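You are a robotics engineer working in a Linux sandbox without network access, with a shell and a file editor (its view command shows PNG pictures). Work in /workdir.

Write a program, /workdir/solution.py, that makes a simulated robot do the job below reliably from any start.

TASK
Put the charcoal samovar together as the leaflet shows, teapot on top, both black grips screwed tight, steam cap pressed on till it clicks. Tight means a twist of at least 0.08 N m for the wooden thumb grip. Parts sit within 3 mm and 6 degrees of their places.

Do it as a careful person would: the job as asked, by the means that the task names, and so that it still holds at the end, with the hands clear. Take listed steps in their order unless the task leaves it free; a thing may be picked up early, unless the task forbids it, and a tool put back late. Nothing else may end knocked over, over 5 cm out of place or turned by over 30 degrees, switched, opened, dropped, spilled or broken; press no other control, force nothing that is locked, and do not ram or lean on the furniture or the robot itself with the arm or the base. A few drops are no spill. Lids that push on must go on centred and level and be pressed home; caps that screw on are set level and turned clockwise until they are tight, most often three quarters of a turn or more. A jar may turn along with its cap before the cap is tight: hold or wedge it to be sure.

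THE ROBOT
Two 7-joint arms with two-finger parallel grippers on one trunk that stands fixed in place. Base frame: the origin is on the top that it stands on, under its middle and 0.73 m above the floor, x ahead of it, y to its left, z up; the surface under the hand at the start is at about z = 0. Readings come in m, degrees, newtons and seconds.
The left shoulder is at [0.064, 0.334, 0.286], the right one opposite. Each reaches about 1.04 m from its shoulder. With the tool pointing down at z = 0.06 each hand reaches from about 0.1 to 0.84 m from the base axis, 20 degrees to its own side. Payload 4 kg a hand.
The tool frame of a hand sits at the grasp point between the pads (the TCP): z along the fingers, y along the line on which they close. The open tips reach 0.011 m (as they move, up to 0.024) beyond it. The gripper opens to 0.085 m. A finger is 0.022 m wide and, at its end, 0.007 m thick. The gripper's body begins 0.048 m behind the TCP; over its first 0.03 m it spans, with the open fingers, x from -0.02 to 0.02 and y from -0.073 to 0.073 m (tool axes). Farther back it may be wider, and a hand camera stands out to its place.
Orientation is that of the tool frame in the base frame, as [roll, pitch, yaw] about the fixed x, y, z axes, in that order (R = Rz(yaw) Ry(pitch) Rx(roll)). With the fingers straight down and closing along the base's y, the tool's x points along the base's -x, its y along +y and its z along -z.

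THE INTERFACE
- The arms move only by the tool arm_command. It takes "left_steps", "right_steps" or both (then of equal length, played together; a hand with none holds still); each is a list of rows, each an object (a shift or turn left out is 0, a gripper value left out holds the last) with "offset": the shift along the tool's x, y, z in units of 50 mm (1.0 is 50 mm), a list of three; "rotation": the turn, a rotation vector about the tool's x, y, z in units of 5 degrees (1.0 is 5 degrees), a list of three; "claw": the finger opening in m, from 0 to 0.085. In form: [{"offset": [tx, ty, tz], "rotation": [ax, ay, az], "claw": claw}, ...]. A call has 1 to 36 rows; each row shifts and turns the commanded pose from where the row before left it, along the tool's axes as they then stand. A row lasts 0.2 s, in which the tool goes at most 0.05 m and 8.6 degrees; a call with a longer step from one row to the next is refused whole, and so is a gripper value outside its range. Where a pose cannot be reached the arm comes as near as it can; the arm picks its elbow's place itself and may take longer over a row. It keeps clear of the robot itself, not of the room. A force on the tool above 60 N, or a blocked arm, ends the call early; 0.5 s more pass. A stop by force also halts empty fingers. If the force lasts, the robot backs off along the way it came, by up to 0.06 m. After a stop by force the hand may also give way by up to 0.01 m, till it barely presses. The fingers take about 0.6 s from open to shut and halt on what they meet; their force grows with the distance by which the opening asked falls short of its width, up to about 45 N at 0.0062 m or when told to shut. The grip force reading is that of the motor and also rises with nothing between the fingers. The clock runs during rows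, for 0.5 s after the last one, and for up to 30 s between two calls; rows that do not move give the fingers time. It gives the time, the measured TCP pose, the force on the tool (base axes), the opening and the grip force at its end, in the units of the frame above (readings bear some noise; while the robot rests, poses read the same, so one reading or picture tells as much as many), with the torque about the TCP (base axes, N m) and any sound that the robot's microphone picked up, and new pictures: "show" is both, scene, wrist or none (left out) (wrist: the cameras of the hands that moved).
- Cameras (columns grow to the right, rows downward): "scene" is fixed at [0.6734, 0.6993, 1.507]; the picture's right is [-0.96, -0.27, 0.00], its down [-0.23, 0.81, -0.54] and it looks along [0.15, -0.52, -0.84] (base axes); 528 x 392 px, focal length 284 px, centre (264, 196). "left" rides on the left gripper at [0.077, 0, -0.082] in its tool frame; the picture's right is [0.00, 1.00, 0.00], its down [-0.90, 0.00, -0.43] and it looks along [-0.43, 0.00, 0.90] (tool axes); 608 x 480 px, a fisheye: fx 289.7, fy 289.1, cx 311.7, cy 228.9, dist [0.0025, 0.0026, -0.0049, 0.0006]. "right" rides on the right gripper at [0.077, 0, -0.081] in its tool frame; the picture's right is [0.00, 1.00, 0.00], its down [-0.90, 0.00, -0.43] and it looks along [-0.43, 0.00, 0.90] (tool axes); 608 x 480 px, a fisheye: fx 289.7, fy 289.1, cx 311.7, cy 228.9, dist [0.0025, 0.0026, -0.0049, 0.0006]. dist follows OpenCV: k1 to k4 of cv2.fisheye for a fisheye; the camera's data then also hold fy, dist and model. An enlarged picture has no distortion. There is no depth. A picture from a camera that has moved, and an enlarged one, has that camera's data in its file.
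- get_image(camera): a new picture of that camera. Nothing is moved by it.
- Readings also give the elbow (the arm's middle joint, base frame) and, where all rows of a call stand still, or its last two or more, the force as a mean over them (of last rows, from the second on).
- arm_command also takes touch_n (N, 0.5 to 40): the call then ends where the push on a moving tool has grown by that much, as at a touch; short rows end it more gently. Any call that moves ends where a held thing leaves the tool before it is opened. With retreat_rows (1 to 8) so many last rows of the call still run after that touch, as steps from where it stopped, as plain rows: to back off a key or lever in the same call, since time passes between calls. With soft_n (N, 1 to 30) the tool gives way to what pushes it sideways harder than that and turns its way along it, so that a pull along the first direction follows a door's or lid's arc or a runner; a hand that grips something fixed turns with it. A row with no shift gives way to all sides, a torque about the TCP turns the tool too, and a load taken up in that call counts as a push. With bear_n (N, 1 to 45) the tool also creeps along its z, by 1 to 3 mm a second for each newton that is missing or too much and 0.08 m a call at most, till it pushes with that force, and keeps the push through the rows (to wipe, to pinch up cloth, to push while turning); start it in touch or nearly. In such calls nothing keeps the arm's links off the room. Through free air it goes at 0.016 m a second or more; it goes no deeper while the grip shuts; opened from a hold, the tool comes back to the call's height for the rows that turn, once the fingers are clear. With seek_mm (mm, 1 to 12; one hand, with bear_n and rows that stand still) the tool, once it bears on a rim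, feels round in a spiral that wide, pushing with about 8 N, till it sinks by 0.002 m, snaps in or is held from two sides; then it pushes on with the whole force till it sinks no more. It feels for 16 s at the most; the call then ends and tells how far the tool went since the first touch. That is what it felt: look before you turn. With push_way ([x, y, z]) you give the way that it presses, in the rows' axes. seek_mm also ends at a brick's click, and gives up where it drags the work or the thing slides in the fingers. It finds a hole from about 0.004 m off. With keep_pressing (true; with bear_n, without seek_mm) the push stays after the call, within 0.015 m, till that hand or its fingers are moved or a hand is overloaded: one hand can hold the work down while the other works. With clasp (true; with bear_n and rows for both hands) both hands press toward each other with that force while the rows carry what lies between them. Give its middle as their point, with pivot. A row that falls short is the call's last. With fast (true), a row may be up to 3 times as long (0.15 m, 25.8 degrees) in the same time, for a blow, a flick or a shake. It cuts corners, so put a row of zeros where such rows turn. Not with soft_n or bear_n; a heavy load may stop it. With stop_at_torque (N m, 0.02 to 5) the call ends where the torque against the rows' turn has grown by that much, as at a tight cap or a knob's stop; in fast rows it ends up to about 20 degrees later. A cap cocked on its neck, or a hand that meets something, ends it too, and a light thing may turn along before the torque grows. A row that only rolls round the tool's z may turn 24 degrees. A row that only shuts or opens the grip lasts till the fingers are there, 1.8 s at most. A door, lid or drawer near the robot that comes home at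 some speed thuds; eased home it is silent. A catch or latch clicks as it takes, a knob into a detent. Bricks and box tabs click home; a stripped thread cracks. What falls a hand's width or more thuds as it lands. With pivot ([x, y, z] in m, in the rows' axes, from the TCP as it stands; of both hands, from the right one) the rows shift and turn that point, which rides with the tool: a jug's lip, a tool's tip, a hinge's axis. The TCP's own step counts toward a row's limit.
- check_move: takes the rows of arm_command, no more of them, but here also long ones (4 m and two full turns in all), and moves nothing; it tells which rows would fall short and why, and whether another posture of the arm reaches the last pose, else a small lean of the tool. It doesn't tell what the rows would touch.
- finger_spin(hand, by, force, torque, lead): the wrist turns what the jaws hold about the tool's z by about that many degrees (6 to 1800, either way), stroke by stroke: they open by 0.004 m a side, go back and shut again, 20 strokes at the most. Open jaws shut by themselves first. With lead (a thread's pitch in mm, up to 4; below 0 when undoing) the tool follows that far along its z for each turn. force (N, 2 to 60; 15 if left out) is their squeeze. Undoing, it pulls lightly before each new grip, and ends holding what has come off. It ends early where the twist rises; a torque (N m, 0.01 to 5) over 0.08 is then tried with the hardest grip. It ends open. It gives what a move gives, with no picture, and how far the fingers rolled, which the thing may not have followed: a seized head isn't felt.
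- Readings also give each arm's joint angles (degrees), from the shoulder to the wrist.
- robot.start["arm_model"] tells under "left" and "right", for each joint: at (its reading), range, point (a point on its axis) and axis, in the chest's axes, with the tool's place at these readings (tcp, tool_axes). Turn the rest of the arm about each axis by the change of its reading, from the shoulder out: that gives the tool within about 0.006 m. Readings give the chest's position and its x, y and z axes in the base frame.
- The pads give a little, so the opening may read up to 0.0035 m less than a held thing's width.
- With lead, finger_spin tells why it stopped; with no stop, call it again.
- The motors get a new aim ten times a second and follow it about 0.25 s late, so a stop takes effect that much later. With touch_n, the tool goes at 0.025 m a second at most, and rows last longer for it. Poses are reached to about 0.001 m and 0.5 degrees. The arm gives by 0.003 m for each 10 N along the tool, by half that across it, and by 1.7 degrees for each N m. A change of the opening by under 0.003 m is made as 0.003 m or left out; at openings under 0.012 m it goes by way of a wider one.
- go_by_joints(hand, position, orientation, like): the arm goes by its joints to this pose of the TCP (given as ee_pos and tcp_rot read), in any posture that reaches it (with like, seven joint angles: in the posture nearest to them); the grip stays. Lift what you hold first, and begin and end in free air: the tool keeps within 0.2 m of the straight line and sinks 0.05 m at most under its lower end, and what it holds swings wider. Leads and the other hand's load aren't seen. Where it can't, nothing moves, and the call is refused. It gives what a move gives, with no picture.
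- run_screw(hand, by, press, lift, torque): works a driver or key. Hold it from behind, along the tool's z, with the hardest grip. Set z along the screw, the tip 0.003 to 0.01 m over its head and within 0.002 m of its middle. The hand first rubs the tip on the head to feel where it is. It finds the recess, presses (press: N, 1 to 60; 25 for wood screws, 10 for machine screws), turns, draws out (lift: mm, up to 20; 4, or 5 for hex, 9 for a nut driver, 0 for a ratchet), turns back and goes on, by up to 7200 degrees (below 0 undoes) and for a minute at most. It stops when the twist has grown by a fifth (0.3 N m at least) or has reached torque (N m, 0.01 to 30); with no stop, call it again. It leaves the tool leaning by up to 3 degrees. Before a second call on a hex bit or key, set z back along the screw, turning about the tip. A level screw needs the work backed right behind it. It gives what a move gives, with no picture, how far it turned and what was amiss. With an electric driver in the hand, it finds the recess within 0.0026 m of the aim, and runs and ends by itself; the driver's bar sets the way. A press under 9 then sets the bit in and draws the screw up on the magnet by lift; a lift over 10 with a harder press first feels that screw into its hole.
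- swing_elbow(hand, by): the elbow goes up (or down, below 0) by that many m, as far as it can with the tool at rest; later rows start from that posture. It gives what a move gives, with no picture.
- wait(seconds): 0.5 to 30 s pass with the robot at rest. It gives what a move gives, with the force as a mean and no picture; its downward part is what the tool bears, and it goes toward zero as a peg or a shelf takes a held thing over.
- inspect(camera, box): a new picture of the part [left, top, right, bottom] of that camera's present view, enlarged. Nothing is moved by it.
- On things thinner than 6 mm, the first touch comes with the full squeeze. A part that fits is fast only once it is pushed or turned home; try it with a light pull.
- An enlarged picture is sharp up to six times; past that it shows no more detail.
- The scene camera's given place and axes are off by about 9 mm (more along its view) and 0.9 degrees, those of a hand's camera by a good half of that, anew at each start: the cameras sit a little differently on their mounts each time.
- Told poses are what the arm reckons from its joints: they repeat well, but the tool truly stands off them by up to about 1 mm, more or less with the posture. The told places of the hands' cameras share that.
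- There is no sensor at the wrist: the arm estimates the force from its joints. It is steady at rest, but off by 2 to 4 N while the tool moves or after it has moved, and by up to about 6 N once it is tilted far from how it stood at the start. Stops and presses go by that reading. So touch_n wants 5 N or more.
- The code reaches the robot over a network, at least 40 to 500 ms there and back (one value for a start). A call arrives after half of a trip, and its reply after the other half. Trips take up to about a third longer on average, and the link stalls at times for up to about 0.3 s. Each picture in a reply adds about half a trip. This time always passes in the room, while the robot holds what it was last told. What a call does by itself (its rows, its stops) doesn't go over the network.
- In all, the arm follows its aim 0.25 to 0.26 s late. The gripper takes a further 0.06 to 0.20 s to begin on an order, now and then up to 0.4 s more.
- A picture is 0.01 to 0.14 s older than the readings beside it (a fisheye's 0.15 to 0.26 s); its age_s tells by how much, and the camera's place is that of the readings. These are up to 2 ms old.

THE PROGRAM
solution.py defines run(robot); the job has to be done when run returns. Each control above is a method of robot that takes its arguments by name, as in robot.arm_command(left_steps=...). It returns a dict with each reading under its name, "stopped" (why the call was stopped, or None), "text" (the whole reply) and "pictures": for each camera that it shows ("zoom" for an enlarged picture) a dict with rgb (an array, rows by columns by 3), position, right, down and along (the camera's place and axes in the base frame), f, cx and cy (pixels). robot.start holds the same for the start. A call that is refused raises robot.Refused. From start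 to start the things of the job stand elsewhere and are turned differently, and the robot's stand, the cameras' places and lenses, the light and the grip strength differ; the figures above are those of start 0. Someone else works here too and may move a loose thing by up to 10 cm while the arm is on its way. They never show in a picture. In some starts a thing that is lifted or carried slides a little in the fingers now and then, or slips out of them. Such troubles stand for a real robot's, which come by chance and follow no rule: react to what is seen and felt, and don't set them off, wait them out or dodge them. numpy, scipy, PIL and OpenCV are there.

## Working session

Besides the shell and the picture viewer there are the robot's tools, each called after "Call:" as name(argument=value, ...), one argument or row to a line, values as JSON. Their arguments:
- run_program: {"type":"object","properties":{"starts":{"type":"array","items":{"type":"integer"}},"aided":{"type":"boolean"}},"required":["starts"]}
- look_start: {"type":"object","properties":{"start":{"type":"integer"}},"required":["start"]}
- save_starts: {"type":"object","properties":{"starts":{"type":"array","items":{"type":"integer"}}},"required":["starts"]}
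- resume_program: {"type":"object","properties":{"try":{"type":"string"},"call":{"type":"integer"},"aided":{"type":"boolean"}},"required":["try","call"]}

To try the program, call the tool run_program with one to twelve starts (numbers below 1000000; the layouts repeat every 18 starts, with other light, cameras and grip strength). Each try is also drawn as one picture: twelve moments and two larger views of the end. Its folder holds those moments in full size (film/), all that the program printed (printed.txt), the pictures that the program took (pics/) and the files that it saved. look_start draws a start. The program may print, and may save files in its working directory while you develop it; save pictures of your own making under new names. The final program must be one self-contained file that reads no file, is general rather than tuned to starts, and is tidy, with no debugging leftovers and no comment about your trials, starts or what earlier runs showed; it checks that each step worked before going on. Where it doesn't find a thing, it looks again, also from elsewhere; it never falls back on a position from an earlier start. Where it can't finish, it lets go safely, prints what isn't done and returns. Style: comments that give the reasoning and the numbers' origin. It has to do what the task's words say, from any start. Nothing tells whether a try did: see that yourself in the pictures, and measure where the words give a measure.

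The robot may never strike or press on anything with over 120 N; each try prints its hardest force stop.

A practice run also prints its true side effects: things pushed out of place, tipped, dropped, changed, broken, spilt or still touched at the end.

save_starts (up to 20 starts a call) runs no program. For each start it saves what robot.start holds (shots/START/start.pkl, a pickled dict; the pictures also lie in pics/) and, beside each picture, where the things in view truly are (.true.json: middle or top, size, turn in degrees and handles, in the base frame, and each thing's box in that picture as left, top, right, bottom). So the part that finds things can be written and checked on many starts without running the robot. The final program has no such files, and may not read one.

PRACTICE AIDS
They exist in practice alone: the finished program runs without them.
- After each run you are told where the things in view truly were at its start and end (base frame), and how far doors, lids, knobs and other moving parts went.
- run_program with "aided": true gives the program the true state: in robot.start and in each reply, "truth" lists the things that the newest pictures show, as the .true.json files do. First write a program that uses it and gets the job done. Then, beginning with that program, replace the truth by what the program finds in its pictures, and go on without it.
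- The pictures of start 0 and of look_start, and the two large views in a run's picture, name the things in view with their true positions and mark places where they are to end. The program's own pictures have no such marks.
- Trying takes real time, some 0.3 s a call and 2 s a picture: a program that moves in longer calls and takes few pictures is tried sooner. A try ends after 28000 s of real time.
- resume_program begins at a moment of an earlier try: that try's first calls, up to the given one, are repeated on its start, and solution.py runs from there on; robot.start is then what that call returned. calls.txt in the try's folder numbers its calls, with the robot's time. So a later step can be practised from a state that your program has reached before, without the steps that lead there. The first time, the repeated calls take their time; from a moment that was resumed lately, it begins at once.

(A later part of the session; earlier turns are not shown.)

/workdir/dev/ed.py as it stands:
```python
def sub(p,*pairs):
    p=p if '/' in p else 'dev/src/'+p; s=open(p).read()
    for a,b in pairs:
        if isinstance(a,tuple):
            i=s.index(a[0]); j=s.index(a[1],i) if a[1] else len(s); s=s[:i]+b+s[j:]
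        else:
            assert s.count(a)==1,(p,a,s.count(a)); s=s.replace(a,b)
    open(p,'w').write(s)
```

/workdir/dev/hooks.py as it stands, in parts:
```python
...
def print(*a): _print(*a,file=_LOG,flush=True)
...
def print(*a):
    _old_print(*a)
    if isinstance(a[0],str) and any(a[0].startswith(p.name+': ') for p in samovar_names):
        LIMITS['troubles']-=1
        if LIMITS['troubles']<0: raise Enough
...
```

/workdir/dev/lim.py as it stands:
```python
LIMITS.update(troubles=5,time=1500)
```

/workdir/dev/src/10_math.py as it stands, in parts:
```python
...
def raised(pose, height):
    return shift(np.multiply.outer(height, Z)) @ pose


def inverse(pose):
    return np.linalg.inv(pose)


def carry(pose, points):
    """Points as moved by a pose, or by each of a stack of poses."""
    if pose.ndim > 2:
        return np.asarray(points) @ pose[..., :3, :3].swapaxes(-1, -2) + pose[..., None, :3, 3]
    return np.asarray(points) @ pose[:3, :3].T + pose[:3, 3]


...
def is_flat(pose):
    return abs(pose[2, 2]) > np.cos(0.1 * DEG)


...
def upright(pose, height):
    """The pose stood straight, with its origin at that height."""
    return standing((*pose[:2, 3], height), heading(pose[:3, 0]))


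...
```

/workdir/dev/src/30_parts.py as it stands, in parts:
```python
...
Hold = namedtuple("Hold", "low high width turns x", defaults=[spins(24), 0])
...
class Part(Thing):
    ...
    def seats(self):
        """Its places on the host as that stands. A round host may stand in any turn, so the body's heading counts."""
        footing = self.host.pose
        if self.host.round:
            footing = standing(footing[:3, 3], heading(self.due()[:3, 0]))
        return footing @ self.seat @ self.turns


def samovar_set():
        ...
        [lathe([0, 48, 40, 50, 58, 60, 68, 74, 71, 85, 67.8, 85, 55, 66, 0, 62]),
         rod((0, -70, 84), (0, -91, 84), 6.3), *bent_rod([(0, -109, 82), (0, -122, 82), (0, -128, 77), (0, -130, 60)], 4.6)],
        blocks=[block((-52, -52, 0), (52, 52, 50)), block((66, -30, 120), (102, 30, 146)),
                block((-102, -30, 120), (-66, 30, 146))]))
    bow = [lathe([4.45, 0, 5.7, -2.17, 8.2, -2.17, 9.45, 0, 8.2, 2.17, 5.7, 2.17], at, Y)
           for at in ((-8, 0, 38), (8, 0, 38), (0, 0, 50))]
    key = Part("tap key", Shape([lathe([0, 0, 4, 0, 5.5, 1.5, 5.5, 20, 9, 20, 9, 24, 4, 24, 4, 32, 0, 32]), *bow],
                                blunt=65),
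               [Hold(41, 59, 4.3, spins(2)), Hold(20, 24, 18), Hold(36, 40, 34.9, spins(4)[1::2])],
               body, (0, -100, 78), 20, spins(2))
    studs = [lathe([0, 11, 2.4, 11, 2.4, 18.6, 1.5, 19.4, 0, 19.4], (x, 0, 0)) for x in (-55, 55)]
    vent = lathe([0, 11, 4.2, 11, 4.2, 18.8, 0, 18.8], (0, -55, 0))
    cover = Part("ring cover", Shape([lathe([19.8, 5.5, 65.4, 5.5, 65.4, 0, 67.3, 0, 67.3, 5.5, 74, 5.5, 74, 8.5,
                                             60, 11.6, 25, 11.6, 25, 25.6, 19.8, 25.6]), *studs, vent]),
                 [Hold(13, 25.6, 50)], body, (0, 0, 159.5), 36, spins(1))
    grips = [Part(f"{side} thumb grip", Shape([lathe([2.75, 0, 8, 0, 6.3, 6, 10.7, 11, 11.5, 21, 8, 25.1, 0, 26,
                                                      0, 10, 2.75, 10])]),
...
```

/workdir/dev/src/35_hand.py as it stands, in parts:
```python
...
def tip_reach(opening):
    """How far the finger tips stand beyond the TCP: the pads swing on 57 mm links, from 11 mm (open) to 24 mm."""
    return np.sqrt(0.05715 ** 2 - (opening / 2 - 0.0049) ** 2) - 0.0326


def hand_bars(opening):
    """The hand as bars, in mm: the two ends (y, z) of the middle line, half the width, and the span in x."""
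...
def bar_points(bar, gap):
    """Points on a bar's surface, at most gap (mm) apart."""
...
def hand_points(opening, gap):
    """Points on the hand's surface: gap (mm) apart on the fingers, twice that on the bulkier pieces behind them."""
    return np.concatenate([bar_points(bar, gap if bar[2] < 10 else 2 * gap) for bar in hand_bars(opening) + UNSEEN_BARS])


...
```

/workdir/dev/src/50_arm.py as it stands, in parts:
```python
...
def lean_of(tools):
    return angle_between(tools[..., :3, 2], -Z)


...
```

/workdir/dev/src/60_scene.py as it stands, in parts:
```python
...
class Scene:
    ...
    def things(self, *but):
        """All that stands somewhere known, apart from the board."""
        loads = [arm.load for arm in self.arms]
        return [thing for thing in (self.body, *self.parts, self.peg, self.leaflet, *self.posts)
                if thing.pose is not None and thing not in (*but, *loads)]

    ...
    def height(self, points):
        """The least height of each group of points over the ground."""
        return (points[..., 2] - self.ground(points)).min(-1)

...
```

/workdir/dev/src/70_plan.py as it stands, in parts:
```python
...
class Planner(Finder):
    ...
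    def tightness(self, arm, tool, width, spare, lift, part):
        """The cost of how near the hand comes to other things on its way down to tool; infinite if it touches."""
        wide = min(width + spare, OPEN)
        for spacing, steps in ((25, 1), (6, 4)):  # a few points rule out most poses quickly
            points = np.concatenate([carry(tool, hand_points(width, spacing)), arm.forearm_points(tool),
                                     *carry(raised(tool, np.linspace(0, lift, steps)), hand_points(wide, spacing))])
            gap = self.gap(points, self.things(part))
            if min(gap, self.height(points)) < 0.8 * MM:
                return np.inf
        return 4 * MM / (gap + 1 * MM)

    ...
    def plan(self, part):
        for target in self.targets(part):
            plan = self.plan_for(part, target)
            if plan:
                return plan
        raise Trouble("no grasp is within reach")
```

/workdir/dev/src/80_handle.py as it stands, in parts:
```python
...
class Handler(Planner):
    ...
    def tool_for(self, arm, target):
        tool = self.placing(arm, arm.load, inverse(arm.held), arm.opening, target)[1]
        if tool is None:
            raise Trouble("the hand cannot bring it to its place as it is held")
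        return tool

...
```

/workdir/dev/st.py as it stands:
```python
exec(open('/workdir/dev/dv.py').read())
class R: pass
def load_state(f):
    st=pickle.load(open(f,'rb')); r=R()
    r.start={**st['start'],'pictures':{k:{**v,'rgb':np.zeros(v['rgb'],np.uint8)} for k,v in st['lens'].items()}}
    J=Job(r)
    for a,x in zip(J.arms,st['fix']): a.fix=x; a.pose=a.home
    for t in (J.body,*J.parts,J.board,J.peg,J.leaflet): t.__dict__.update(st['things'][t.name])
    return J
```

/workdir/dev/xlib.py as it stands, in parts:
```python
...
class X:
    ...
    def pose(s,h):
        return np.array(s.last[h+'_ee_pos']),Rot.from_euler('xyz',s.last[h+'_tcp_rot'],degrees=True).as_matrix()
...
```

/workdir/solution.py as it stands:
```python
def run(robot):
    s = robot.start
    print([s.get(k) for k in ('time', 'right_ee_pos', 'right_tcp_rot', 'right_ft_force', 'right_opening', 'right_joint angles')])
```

```bash
cd /workdir && export OMP_NUM_THREADS=1 && python - <<'E'
exec(open('dev/st.py').read())
for f in ('runs/023_start4/state_070_tap_key.pkl','runs/023_start2/state_080_tap_key.pkl'):
  S=load_state(f)
  for p in S.parts:
    if not is_flat(p.pose) or p.pose[2,2]<0: p.pose=upright(p.pose,BOARD_TOP)
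    pl=S.plan(p); a=pl.arm
    a.load=p; a.opening=pl.width; a.held=inverse(pl.grasp); G=S.tool_for(a,pl.target); T=p.pose@pl.grasp
    def gaps(G,w):
        g=[S.gap(carry(G,bar_points(b,3)),S.things(p))*1e3 for b in hand_bars(w)+UNSEEN_BARS]; return '%.1f(%d)'%(min(g),np.argmin(g))
    print(p.name,'lean %.0f'%(lean_of(G)/DEG),np.round(carry(pl.grasp,[0,0,tip_reach(pl.width)])*1e3,1),'seat',[gaps(raised(G,h*MM),pl.width+LEAVE_SPARE) for h in (0,2,4,6,8)],'shut',gaps(G,pl.width),'pick h %.1f'%(S.height(carry(T,hand_points(pl.width,6)))*1e3))
    a.load=None; p.pose=p.seats()[0]; p.mounted=True
E
```

```text
tap key lean 0 [-0.  0. 47.] seat ['0.9(3)', '2.9(3)', '4.7(3)', '6.6(3)', '7.0(1)'] shut 1.6(3) pick h 47.0
ring cover lean 0 [ 0.   0.  14.2] seat ['10.0(5)', '10.0(5)', '10.0(5)', '10.0(5)', '10.0(5)'] shut 6.0(5) pick h 14.3
left thumb grip lean 0 [-0.  -0.  11.5] seat ['12.0(0)', '12.0(0)', '12.2(0)', '12.7(0)', '13.5(0)'] shut 10.2(0) pick h 11.5
right thumb grip lean 0 [-0.  -0.  11.5] seat ['12.0(5)', '12.0(5)', '12.2(5)', '12.7(5)', '13.5(5)'] shut 10.2(0) pick h 11.5
steam cap lean 0 [-0.  -0.   3.3] seat ['3.6(5)', '5.6(5)', '7.6(5)', '8.2(0)', '9.0(0)'] shut 3.2(5) pick h 3.3
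chimney damper lean 0 [-0.  0. 14.] seat ['6.3(5)', '8.3(5)', '10.3(5)', '12.3(5)', '14.3(5)'] shut 6.0(5) pick h 14.0
teapot crown lean 0 [ 0.  0. 34.] seat ['23.2(5)', '24.7(5)', '26.4(5)', '28.1(5)', '29.6(0)'] shut 19.1(5) pick h 34.0
brewing teapot lean 0 [-60.   0.  19.] seat ['24.6(0)', '25.7(0)', '26.9(0)', '28.2(0)', '29.6(0)'] shut 24.0(0) pick h 19.0
leaf infuser lean 0 [-0. -0. 32.] seat ['5.1(0)', '6.7(0)', '8.5(0)', '10.3(5)', '12.2(5)'] shut 2.0(5) pick h 32.0
teapot cover lean 10 [-0.3  0.1 19. ] seat ['10.4(5)', '12.4(5)', '14.4(5)', '16.4(5)', '18.4(5)'] shut 10.2(5) pick h 17.1
tap key lean 0 [ 0.  0. 47.] seat ['0.9(3)', '2.9(3)', '4.7(3)', '6.6(3)', '7.0(1)'] shut 1.6(3) pick h 47.0
ring cover lean 0 [-0.  -0.  14.2] seat ['10.0(0)', '10.0(0)', '10.0(0)', '10.0(0)', '10.0(0)'] shut 6.0(0) pick h 14.3
left thumb grip lean 0 [-0.  -0.  11.5] seat ['12.0(0)', '12.0(0)', '12.2(0)', '12.7(0)', '13.5(0)'] shut 10.2(0) pick h 11.5
right thumb grip lean 0 [-0.  -0.  11.5] seat ['12.0(5)', '12.0(5)', '12.2(5)', '12.7(5)', '13.5(5)'] shut 10.2(0) pick h 11.5
steam cap lean 0 [0.  0.  3.3] seat ['3.6(5)', '5.6(5)', '7.6(5)', '8.2(0)', '9.0(0)'] shut 3.2(5) pick h 15.2
chimney damper lean 10 [ 5.6  3.2 15.1] seat ['5.5(5)', '7.5(5)', '9.5(5)', '11.5(5)', '13.5(5)'] shut 5.4(5) pick h 13.2
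teapot crown lean 0 [-0.  0. 34.] seat ['23.2(5)', '24.7(5)', '26.4(5)', '28.1(5)', '29.6(0)'] shut 19.1(5) pick h 34.0
brewing teapot lean 0 [-60.   0.  19.] seat ['24.6(0)', '25.7(0)', '26.9(0)', '28.2(0)', '29.6(0)'] shut 24.0(5) pick h 19.0
leaf infuser lean 0 [-0. -0. 32.] seat ['5.1(0)', '6.7(0)', '8.5(0)', '10.3(5)', '12.2(5)'] shut 2.0(5) pick h 32.0
teapot cover lean 0 [-0. -0. 18.] seat ['11.3(5)', '13.3(5)', '15.3(5)', '17.3(5)', '19.3(5)'] shut 11.0(5) pick h 18.0
```

```bash
cd /workdir && python - <<'E'
exec(open('dev/ed.py').read())
sub('30_parts.py',('Hold(41, 59, 4.3','Hold(53, 59, 4.3'))
sub('70_plan.py',('''            if min(gap, self.height(points)) < 0.8 * MM:
''','''            # A plan leaves a millimetre for the part to lie otherwise in the fingers than was meant.
            if min(gap, self.height(points)) < (0.2 if arm.load else 1.2) * MM:
'''))
E
export OMP_NUM_THREADS=1; ALL=1 python dev/t4.py 3 5 2>&1 | cut -c1-130; echo "LIMITS.update(troubles=7,time=1700)" > dev/lim.py; dev/build.sh dev/truthscene.py dev/hooks.py dev/lim.py
```

```text
start 3 2.5
   tap key        right c 8.56 w 18 lean  40-> 60 tip [ 0.  0. 15.] REST [ 0.62 -0.34]  routes 11 0.6s
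   tap key        right c 1.82 w 4 lean   0->  0 tip [-0.  0. 51.] seat side [-6. -0.  0.] sl 7 routes 11 0.7s
   ring cover     right c 1.43 w 50 lean   0->  0 tip [ 0.  0. 14.] seat side [ -7. -10.  -3.] sl 32 routes 11 2.2s
   eft thumb grip right c 1.65 w 23 lean  10-> 10 tip [ 1. -0. 13.] seat side [-3.  1. -4.] sl 7 routes 11 0.7s
   ght thumb grip right c 2.23 w 23 lean  20-> 20 tip [-1.  1. 13.] seat side [-2. -1. -1.] sl 8 routes 11 1.6s
   steam cap      right c 3.79 w 16 lean  13-> 33 tip [ 1. -4.  3.] REST [ 0.6  -0.21]  routes 11 1.5s
   steam cap      right c 3.64 w 16 lean  37-> 38 tip [ 0. -1.  4.] REST [ 0.56 -0.25]  routes 11 0.3s
   steam cap      right c 3.00 w 16 lean  14-> 20 tip [-0. -1.  4.] seat side [-9. -0.  0.] sl 11 routes 11 1.7s
   chimney damper right c 1.90 w 14 lean  10-> 10 tip [-5. -5. 15.] seat side [-4.  1. -1.] sl 8 routes 11 1.8s
   teapot crown   left  c 1.24 w 58 lean  10-> 10 tip [ 1.  0. 34.] seat side [-8. -0.  1.] sl 5 routes 11 1.2s
   brewing teapot right c 1.73 w 10 lean   0->  0 tip [-60.   0.  19.] seat side [-5. 13. -3.] sl 37 routes 11 2.7s
   leaf infuser   left  c 4.15 w 51 lean   0->  0 tip [-0.  0. 32.] seat side [-4. -0. -3.] sl 10 routes 11 1.5s
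   teapot cover   left  c 1.42 w 14 lean   0->  0 tip [-0. -0. 18.] seat side [-6. -0.  0.] sl 7 routes 11 1.3s
start 5 2.5
   tap key        right c 1.82 w 4 lean   0->  0 tip [ 0.  0. 51.] seat side [-6.  0.  0.] sl 7 routes 11 3.4s
   ring cover     right c 1.70 w 50 lean  10-> 10 tip [ 3. -2. 16.] seat side [-10.   6.  -9.] sl 20 routes 11 0.4s
   eft thumb grip right c 1.44 w 23 lean   0->  0 tip [ 0.  0. 11.] seat side [-6. -0. -3.] sl 5 routes 11 1.0s
   ght thumb grip right c 4.18 w 23 lean  43-> 30 tip [-1. -2. 10.] seat side [-3.  2. -2.] sl 11 routes 11 1.4s
   steam cap      right c 2.18 w 16 lean  10-> 10 tip [ 0. -0.  5.] seat side [-4. -0. -4.] sl 4 routes 11 1.6s
   chimney damper right c 1.54 w 14 lean   0->  0 tip [ 0.  0. 14.] seat side [-6.  0.  0.] sl 9 routes 11 1.7s
   teapot crown   right c 1.25 w 58 lean   0->  0 tip [ 0.  0. 34.] seat side [-6. -1.  0.] sl 7 routes 11 5.3s
   brewing teapot right c 1.16 w 10 lean   0->  0 tip [-60.   0.  19.] seat side [ -5. -12.  -3.] sl 37 routes 11 0.3s
   leaf infuser   left  c 4.18 w 51 lean   0->  0 tip [ 0.  0. 32.] seat side [-6.  0.  0.] sl 8 routes 11 2.5s
   teapot cover   right c 1.78 w 14 lean   0->  0 tip [ 0. -0. 18.] seat side [-6. -0.  0.] sl 6 routes 11 1.4s
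2090 solution.py
```

Call:
run_program(
  starts=[3,8],
  aided=true,
)

```text
start 3: the program ran to its end; ended at 1290 s after 650 calls; force stops 0; side effects: none; picture: runs/031_start3/film.png
truly, at the start (base frame, m): charcoal samovar middle [0.429, -0.048, 0.112], turned 137.0 degrees; tap key middle [0.608, -0.376, 0.02], turned -47.0 degrees; ring cover middle [0.587, -0.196, 0.025], turned -115.0 degrees; chimney damper middle [0.742, -0.085, 0.025], turned 149.0 degrees; teapot crown middle [0.283, 0.351, 0.035], turned 149.0 degrees; brewing teapot middle [0.231, 0.061, 0.045], turned -156.0 degrees; leaf infuser middle [0.353, 0.237, 0.031], turned -33.0 degrees; teapot cover middle [0.519, 0.13, 0.027], turned -144.0 degrees; wooden thumb grip middle [0.759, -0.239, 0.025], turned 63.0 degrees; wooden thumb grip middle [0.844, -0.209, 0.025], turned -109.0 degrees; steam cap middle [0.455, -0.292, 0.01], turned 59.0 degrees; samovar leaflet middle [0.485, -0.484, 0.133], turned 131.0 degrees; samovar board middle [0.453, -0.024, 0.018], turned 137.0 degrees
truly, at the end (base frame, m): charcoal samovar middle [0.429, -0.048, 0.112], turned 137.0 degrees; tap key middle [0.477, 0.002, 0.12], turned 137.0 degrees; ring cover middle [0.407, -0.071, 0.184], turned 136.0 degrees; teapot crown middle [0.407, -0.071, 0.22], turned 148.0 degrees; brewing teapot middle [0.407, -0.071, 0.27], turned 137.0 degrees; leaf infuser middle [0.407, -0.07, 0.285], turned -41.0 degrees; teapot cover middle [0.407, -0.071, 0.311], turned -137.0 degrees; wooden thumb grip middle [0.447, -0.109, 0.196], turned 4.0 degrees; wooden thumb grip middle [0.368, -0.033, 0.196], turned -138.0 degrees; steam cap middle [0.445, -0.032, 0.192], turned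 -71.0 degrees; samovar leaflet middle [0.484, -0.484, 0.133], turned 132.0 degrees
['The samovar is put together.', 'END t1290 cpu 192']

start 8: the program ran to its end; ended at 464 s after 241 calls; force stops 0; side effects: sv body is still touched; sv key is still touched; picture: runs/031_start8/film.png
truly, at the start (base frame, m): charcoal samovar middle [0.429, -0.067, 0.112], turned 134.0 degrees; tap key middle [0.392, -0.283, 0.008], turned 129.0 degrees; ring cover middle [0.598, -0.215, 0.025], turned -147.0 degrees; chimney damper middle [0.796, -0.335, 0.025], turned 166.0 degrees; teapot crown middle [0.434, 0.157, 0.035], turned 45.0 degrees; brewing teapot middle [0.23, 0.012, 0.045], turned 139.0 degrees; leaf infuser middle [0.306, 0.09, 0.031], turned 36.0 degrees; teapot cover middle [0.153, 0.168, 0.027], turned 59.0 degrees; wooden thumb grip middle [0.694, -0.289, 0.025], turned -100.0 degrees; wooden thumb grip middle [0.737, -0.381, 0.025], turned 127.0 degrees; steam cap middle [0.63, -0.056, 0.021], turned -123.0 degrees; samovar leaflet middle [0.365, -0.49, 0.133], turned 128.0 degrees; samovar board middle [0.454, -0.044, 0.018], turned 134.0 degrees
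truly, at the end (base frame, m): charcoal samovar middle [0.429, -0.067, 0.112], turned 134.0 degrees; tap key middle [0.215, 0.281, 0.06], turned 60.0 degrees; ring cover middle [0.598, -0.215, 0.025], turned -147.0 degrees; teapot crown middle [0.434, 0.157, 0.035], turned 45.0 degrees; brewing teapot middle [0.23, 0.012, 0.045], turned 139.0 degrees; leaf infuser middle [0.306, 0.09, 0.031], turned 36.0 degrees; teapot cover middle [0.153, 0.168, 0.027], turned 59.0 degrees; steam cap middle [0.63, -0.056, 0.021], turned -123.0 degrees; float chamber middle [0.274, 0.33, -0.321], turned 135.0 degrees; samovar board middle [0.454, -0.044, 0.018], turned 134.0 degrees; cream pan middle [0.389, 0.137, -0.323], turned -25.0 degrees
['tap key: the right arm was stopped (stopped in row 23 (right hand): the arm was blocked (forearm on something outside); the commanded pose is now the ', 'END t464 cpu 100']
```

```bash
cd /workdir; sh dev/lg.sh 031
```

```text
== /workdir/runs/031_start3/log.txt
t94 bearings, fix ['[-4.4  1.1  2.1] [ 0.1 -0.1 -0.5]', '[-3.5  4.5  1.2] [-0.1 -0.1 -0.2]'] ['[1.2 0.2 0. ] [ 0.   0.  -0.3]', '[ 1.2 -0.1  0. ] [0.  0.  0.6]']
  t99 018_spot FOUND tap key 0.67 603 | steam cap 0.49 90 TRUE [-1.  1. -0.] tilt 100/101 dyaw 180
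  t99 019_spot FOUND af infuser 0.50 276 | steam cap 0.88 250 TRUE [ 121. -531.  -13.] tilt 115/0
t199 tap key right cost 8.51 w 18 lean 40 tip [-0. -0. 15.] REST
  052_examine_tap_key anew 0.70 807 d [-0.  -0.3 -0.9] [ 0.6  0.1 -0.7] TRUE [-2.  0. -0.] tilt 101/101 dyaw 180
  055_examine_tap_key anew 0.71 791 d [-16.9   6.5 -21.2] [89.7 42.4 19.6] TRUE [-0.  1. -0.] tilt 99/98 dyaw 180
t251 tap key right cost 8.46 w 18 lean 29 tip [ 0. -1. 15.] REST
  056_examine_tap_key anew 0.68 750 d [ 0.9  0.3 -0.8] [-0.2  0.3  0.5] TRUE [-1. -0.  0.] tilt 98/98 dyaw 180
  059_examine_tap_key anew 0.74 891 d [ -5.   12.4 -21.4] [ 92.4 -46.8 -39.7] TRUE [ 0.  0. -0.] tilt 100/100 dyaw -0
t303 tap key right cost 9.84 w 35 lean 40 tip [ 0.  2. 29.] REST
  060_examine_tap_key anew 0.73 934 d [-0.5 -0.1 -0.6] [-0.3  0.1  0.6] TRUE [-0.  1. -0.] tilt 100/101 dyaw -0
  LOAD MOVED [ 0.1 -2.2  0.7] [-3.6 -0.1  0.1]  TRUE [ 1. -0.  1.] tilt 4/4 dyaw 0
t341 tap key right cost 1.94 w 4 lean 0 tip [-0.  0. 51.] seat
  NO REACH right [0.1  0.19 0.15] [0.55 1.49 1.02 0.09]
t355 tap key right cost 5.08 w 35 lean 0 tip [ 0.  0. 33.] seat
  NO REACH right [ 0.44 -0.04  0.21] [0.54 0.66 1.14 0.16]
    key aside 0.9 up 0.5 ang 0.4 due 0.9
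t410 ring cover right cost 1.37 w 50 lean 0 tip [ 0.  0. 14.] seat
    cover aside 0.5 up -0.2 ang 0.2 due 0.5
t454 left thumb grip right cost 1.66 w 23 lean 10 tip [ 1.  1. 12.] seat
    grip aside 0.3 up 2.4 ang 1.1 due 0.8
    t 596.5 right STOP twist ['fingers rolled: 42.0'] F [0.4, 0.5, 1.1] op 0.0332
    t 610.2 right STOP twist ['fingers rolled: 2.0'] F [0.1, 0.6, 0.7] op 0.0332
t623 right thumb grip right cost 2.20 w 23 lean 20 tip [ 2.  0. 13.] seat
  094_examine_right_thumb_grip anew 0.80 833 d [-0.2  0.3  0. ] [ 0. -0. -0.] TRUE [ 395.  -99. -171.] tilt 0/0
  sink True [-0.4 -1.5  2.2] F [0.5, 0.8, 0.1] op 22.4
    grip aside 1.0 up 2.2 ang 0.7 due 0.4
    t 767.0 right STOP twist ['fingers rolled: 42.0'] F [-1.2, -0.3, 2.7] op 0.0343
    t 780.5 right STOP twist ['fingers rolled: 2.0'] F [0.4, 0.9, 2.1] op 0.0343
t794 steam cap right cost 3.70 w 16 lean 19 tip [4. 4. 9.] seat
  106_examine_steam_cap anew 0.67 701 d [ 1.8 -2.2 -1. ] [165.7  -4.4  15.9] TRUE [-0.  0.  0.] tilt 151/151
t799 steam cap right cost 3.23 w 16 lean 11 tip [ 3. -3.  3.] REST
  107_examine_steam_cap anew 0.70 755 d [-0.1 -0.3 -0.1] [0.1 0.6 0. ] TRUE [-0.  0.  0.] tilt 152/151
  110_examine_steam_cap anew 0.73 770 d [ 0.1 -2.2 -4.1] [-13.2  -8.4  -0.1] TRUE [-1.  0.  0.] tilt 91/90
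t830 steam cap right cost 3.75 w 16 lean 41 tip [-1.  1.  4.] REST
  111_examine_steam_cap anew 0.84 706 d [ 0.4  0.6 -0.2] [-1.4 -1.   0. ] TRUE [-0.  0.  0.] tilt 89/90
t866 steam cap right cost 1.81 w 16 lean 0 tip [-0.  0.  3.] seat
    cap aside 0.5 up 1.2 ang 0.2 due 3.3
    t 927.3 right STOP  ['heard: snap'] F [-4.2, -2.4, 23.5] op 0.0
t961 chimney damper right cost 1.86 w 14 lean 10 tip [ 6.  2. 15.] seat
  138_chimney_damper sh 0.43 len 1654 d [0.  0.9 0.2] [ 0.3  0.3 -0. ] TRUE [-0.  0. -0.] tilt 0/0
    damper aside 0.7 up 0.0 ang 0.3 due 0.7
t1000 teapot crown right cost 1.22 w 58 lean 10 tip [ 0.  1. 34.] seat
    crown aside 0.6 up 0.1 ang 0.4 due 0.6
t1040 brewing teapot right cost 1.63 w 10 lean 0 tip [-60.   0.  19.] seat
    teapot aside 0.5 up 0.4 ang 0.6 due 0.1
t1085 leaf infuser left cost 4.15 w 51 lean 0 tip [-0.  0. 32.] seat
    infuser aside 0.1 up 0.4 ang 0.2 due 0.3
t1132 teapot cover left cost 1.39 w 14 lean 0 tip [-0. -0. 18.] seat
    t 1155.4 left STOP stopped in row 16 (left hand): the held thing left the tool; the commanded pose is now the ['heard: thud'] F [1.6, 2.7, -0.3] op 0.0
teapot cover: the left arm was stopped (stopped in row 16 (left hand): the held thing left the tool; the commanded pose is now the measured one)
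t1169 teapot cover left cost 1.58 w 14 lean 0 tip [ 0.  0. 18.] seat
  sink True [-0.2 -0.9 25.8] F [-1.5, 0.7, 0.9] op 27.5
teapot cover: the fingers met something on the way down
t1194 teapot cover right cost 1.65 w 14 lean 0 tip [-0.  0. 18.] seat
  sink True [ 0.9  0.3 26.2] F [0.4, 0.3, 0.4] op 27.5
teapot cover: the fingers met something on the way down
t1220 teapot cover right cost 1.83 w 14 lean 10 tip [-0.  0. 19.] seat
    cover aside 0.5 up -0.0 ang 0.0 due 0.5
The samovar is put together.
END t1290 cpu 192
empty spots 14
== /workdir/runs/031_start8/log.txt
t89 bearings, fix ['[-2.2  2.8  5.7] [-0.4 -0.2 -0.3]', '[-0.7 -2.7 11.5] [-0.3 -0.3 -0.6]'] ['[1.2 0.6 0. ] [0.  0.  0.4]', '[ 0.3 -0.2  0. ] [0.  0.  0.1]']
  t94 022_spot FOUND tap key 0.69 592 | apot crown 0.44 160 TRUE [-1. -0. -0.] tilt 100/101 dyaw 1
t208 tap key right cost 4.41 w 18 lean 18 tip [ 1.  2. 16.] REST
  047_examine_tap_key anew 0.77 1129 d [ 0.1 -0.   0.2] [ 0.   0.1 -0.2] TRUE [-1. -0. -0.] tilt 100/101 dyaw 0
    t 234.0 right STOP stopped in row 6 (right hand): the held thing left the tool; the commanded pose is now the [] F [1.7, -0.6, 0.5] op 0.0
tap key: the right arm was stopped (stopped in row 6 (right hand): the held thing left the tool; the commanded pose is now the measured one)
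  t247 051_spot FOUND tap key 0.76 607 TRUE [-1. -0. -0.] tilt 100/101 dyaw -0
t247 tap key right cost 4.31 w 18 lean 17 tip [ 1.  2. 16.] REST
  052_examine_tap_key anew 0.77 1136 d [ 0.   0.1 -0.1] [-0.6  0.1 -1.3] TRUE [-1. -0. -0.] tilt 101/101 dyaw 0
  055_examine_tap_key anew 0.72 1020 d [-1.8  0.5 -0.4] [ -0.5   2.1 -14.7] TRUE [-1. -0. -0.] tilt 101/101 dyaw -0
t283 tap key right cost 7.91 w 18 lean 41 tip [ 0.  0. 15.] REST
  056_examine_tap_key anew 0.76 932 d [ 0.1  0.2 -0.9] [-0.1 -0.1  0.1] TRUE [ 0.  0. -0.] tilt 101/101 dyaw 0
  059_examine_tap_key anew 0.70 763 d [ -1.1  11.9 -21.1] [-100.1    2.8   -2.2] TRUE [-1.  0. -0.] tilt 100/101 dyaw -0
t319 tap key right cost 4.42 w 18 lean 18 tip [ 1.  2. 16.] REST
  060_examine_tap_key anew 0.96 128 d [-0.1  0.  -0.7] [ 0.9 -0.4 -1.2] TRUE [-0. -0. -0.] tilt 99/101 dyaw 1
  061_held_tap_key sh 0.00 len 0 d [ 0. -0.  0.] [-0.  0. -0.] TRUE [-1.  1.  1.] tilt 99/103 dyaw 0
tap key: it is not seen in the fingers
    t 340.1 right STOP stopped in row 4 (right hand): the held thing left the tool; the commanded pose is now the [] F [2.7, -0.3, -0.1] op 0.0
tap key: the right arm was stopped (stopped in row 4 (right hand): the held thing left the tool; the commanded pose is now the measured one)
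  t362 064_spot FOUND tap key 0.73 585 TRUE [-1. -1. -0.] tilt 100/101 dyaw 0
t362 tap key right cost 5.09 w 35 lean 1 tip [ 0.  3. 39.] REST
  065_examine_tap_key anew 0.74 992 d [ 0.2 -0.1  0.4] [0.1 0.  0.8] TRUE [-1. -0. -0.] tilt 100/101 dyaw -0
  068_examine_tap_key anew 0.76 1049 d [-0.8  0.6  1.4] [-0.2  0.4  0.7] TRUE [-0.  0. -0.] tilt 100/101 dyaw 0
t402 tap key right cost 10.22 w 18 lean 30 tip [ 0.  2. 15.] REST
  069_examine_tap_key anew 0.73 842 d [-0.1  0.1 -0.4] [-0.4 -0.  -0.2] TRUE [-0. -0. -0.] tilt 101/101 dyaw 0
    t 428.6 right STOP stopped in row 19 (right hand): the arm was blocked (forearm on something outside); the co [] F [1.6, -2.5, 0.7] op 0.018
tap key: the right arm was stopped (stopped in row 19 (right hand): the arm was blocked (forearm on something outside); the commanded pose is now the measured one)
    t 437.1 right STOP stopped in row 19 (right hand): the arm was blocked (forearm on something outside); the co [] F [-0.1, -1.7, 0.6] op 0.018
tap key: the right arm was stopped (stopped in row 19 (right hand): the arm was blocked (forearm on something outside); the commanded pose is now the measured one)
    t 445.8 right STOP stopped in row 20 (right hand): the arm was blocked (forearm on something outside); the co [] F [0.6, -2.9, 0.2] op 0.018
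tap key: the right arm was stopped (stopped in row 20 (right hand): the arm was blocked (forearm on something outside); the commanded pose is now the measured one)
    t 455.0 right STOP stopped in row 23 (right hand): the arm was blocked (forearm on something outside); the co [] F [0.9, -2.8, 0.3] op 0.018
tap key: the right arm was stopped (stopped in row 23 (right hand): the arm was blocked (forearm on something outside); the commanded pose is now the measured one)
    t 464.3 right STOP stopped in row 23 (right hand): the arm was blocked (forearm on something outside); the co [] F [2.0, -4.1, 0.1] op 0.018
tap key: the right arm was stopped (stopped in row 23 (right hand): the arm was blocked (forearm on something outside); the commanded pose is now the measured one)
END t464 cpu 100
empty spots 6
```

```bash
cd /workdir; wc -l dev/src/*.py; ls runs | tail -10; cat dev/lg.sh; cat dev/build.sh
```

```text
   123 dev/src/10_math.py
   136 dev/src/20_shape.py
   116 dev/src/30_parts.py
    52 dev/src/35_hand.py
   144 dev/src/40_fit.py
    70 dev/src/45_search.py
    71 dev/src/47_rough.py
   167 dev/src/50_arm.py
   155 dev/src/60_scene.py
   124 dev/src/65_eyes.py
   204 dev/src/67_find.py
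   177 dev/src/70_plan.py
   145 dev/src/80_handle.py
   227 dev/src/90_job.py
  1911 total
023_start4
024_start4
025_start4
026_start4
027_start4
028_start4
029_start4
030_start4
031_start3
031_start8
#!/bin/sh
# short view of a run's log: only what is unusual
for f in /workdir/runs/$1_*/log.txt; do echo "== $f"; python - "$f" <<'P'
import sys,re
none=0
for l in open(sys.argv[1]):
    l=l.rstrip()
    if 'spot none' in l: none+=1; continue
    m=re.search(r' sh ([\d.]+)',l)
    if m and float(m[1])>=.5:
        t=re.search(r'TRUE \[([^\]]*)\]',l)
        if not t or max(abs(float(x)) for x in t[1].split())<2.6 or max(abs(float(x)) for x in t[1].split())>40 or int(l.split('_')[0])<13: continue
    elif 'examine' in l and 'GONE' not in l:
        t=re.search(r'TRUE \[([^\]]*)\] tilt (\d+)/(\d+)',l)
        if not t or (max(abs(float(x)) for x in t[1].split())<2.6 and t[3]=='0'): continue
    elif 'FOUND' in l:
        t=re.search(r'TRUE \[([^\]]*)\] tilt (\d+)/(\d+)',l)
        if not t or (max(abs(float(x)) for x in t[1].split())<3.6 and t[3]=='0'): continue
    elif 'ADVANCE' in l or 'unwind' in l or 'rolled: 60' in l: continue
    elif l.startswith('  sink'):
        v=[float(x) for x in re.search(r'\[([^\]]*)\]',l)[1].split()]
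        if max(abs(v[0]),abs(v[1]))<1.3 and abs(v[2])<2.9: continue
    elif 'MISFIT' in l:
        v=l.split(); print('   ',' '.join(v[-9:])); continue
    l=re.sub(r' cpu \d+ PLAN','',l).replace('the twist at the wrist rose to the torque asked for','twist')
    print(l[:165])
print('empty spots',none)
P
done
#!/bin/sh
# usage: dev/build.sh [extra files appended]
cd /workdir && cat dev/src/*.py "$@" > solution.py && python -c "import ast;ast.parse(open('solution.py').read())" && wc -l solution.py
```

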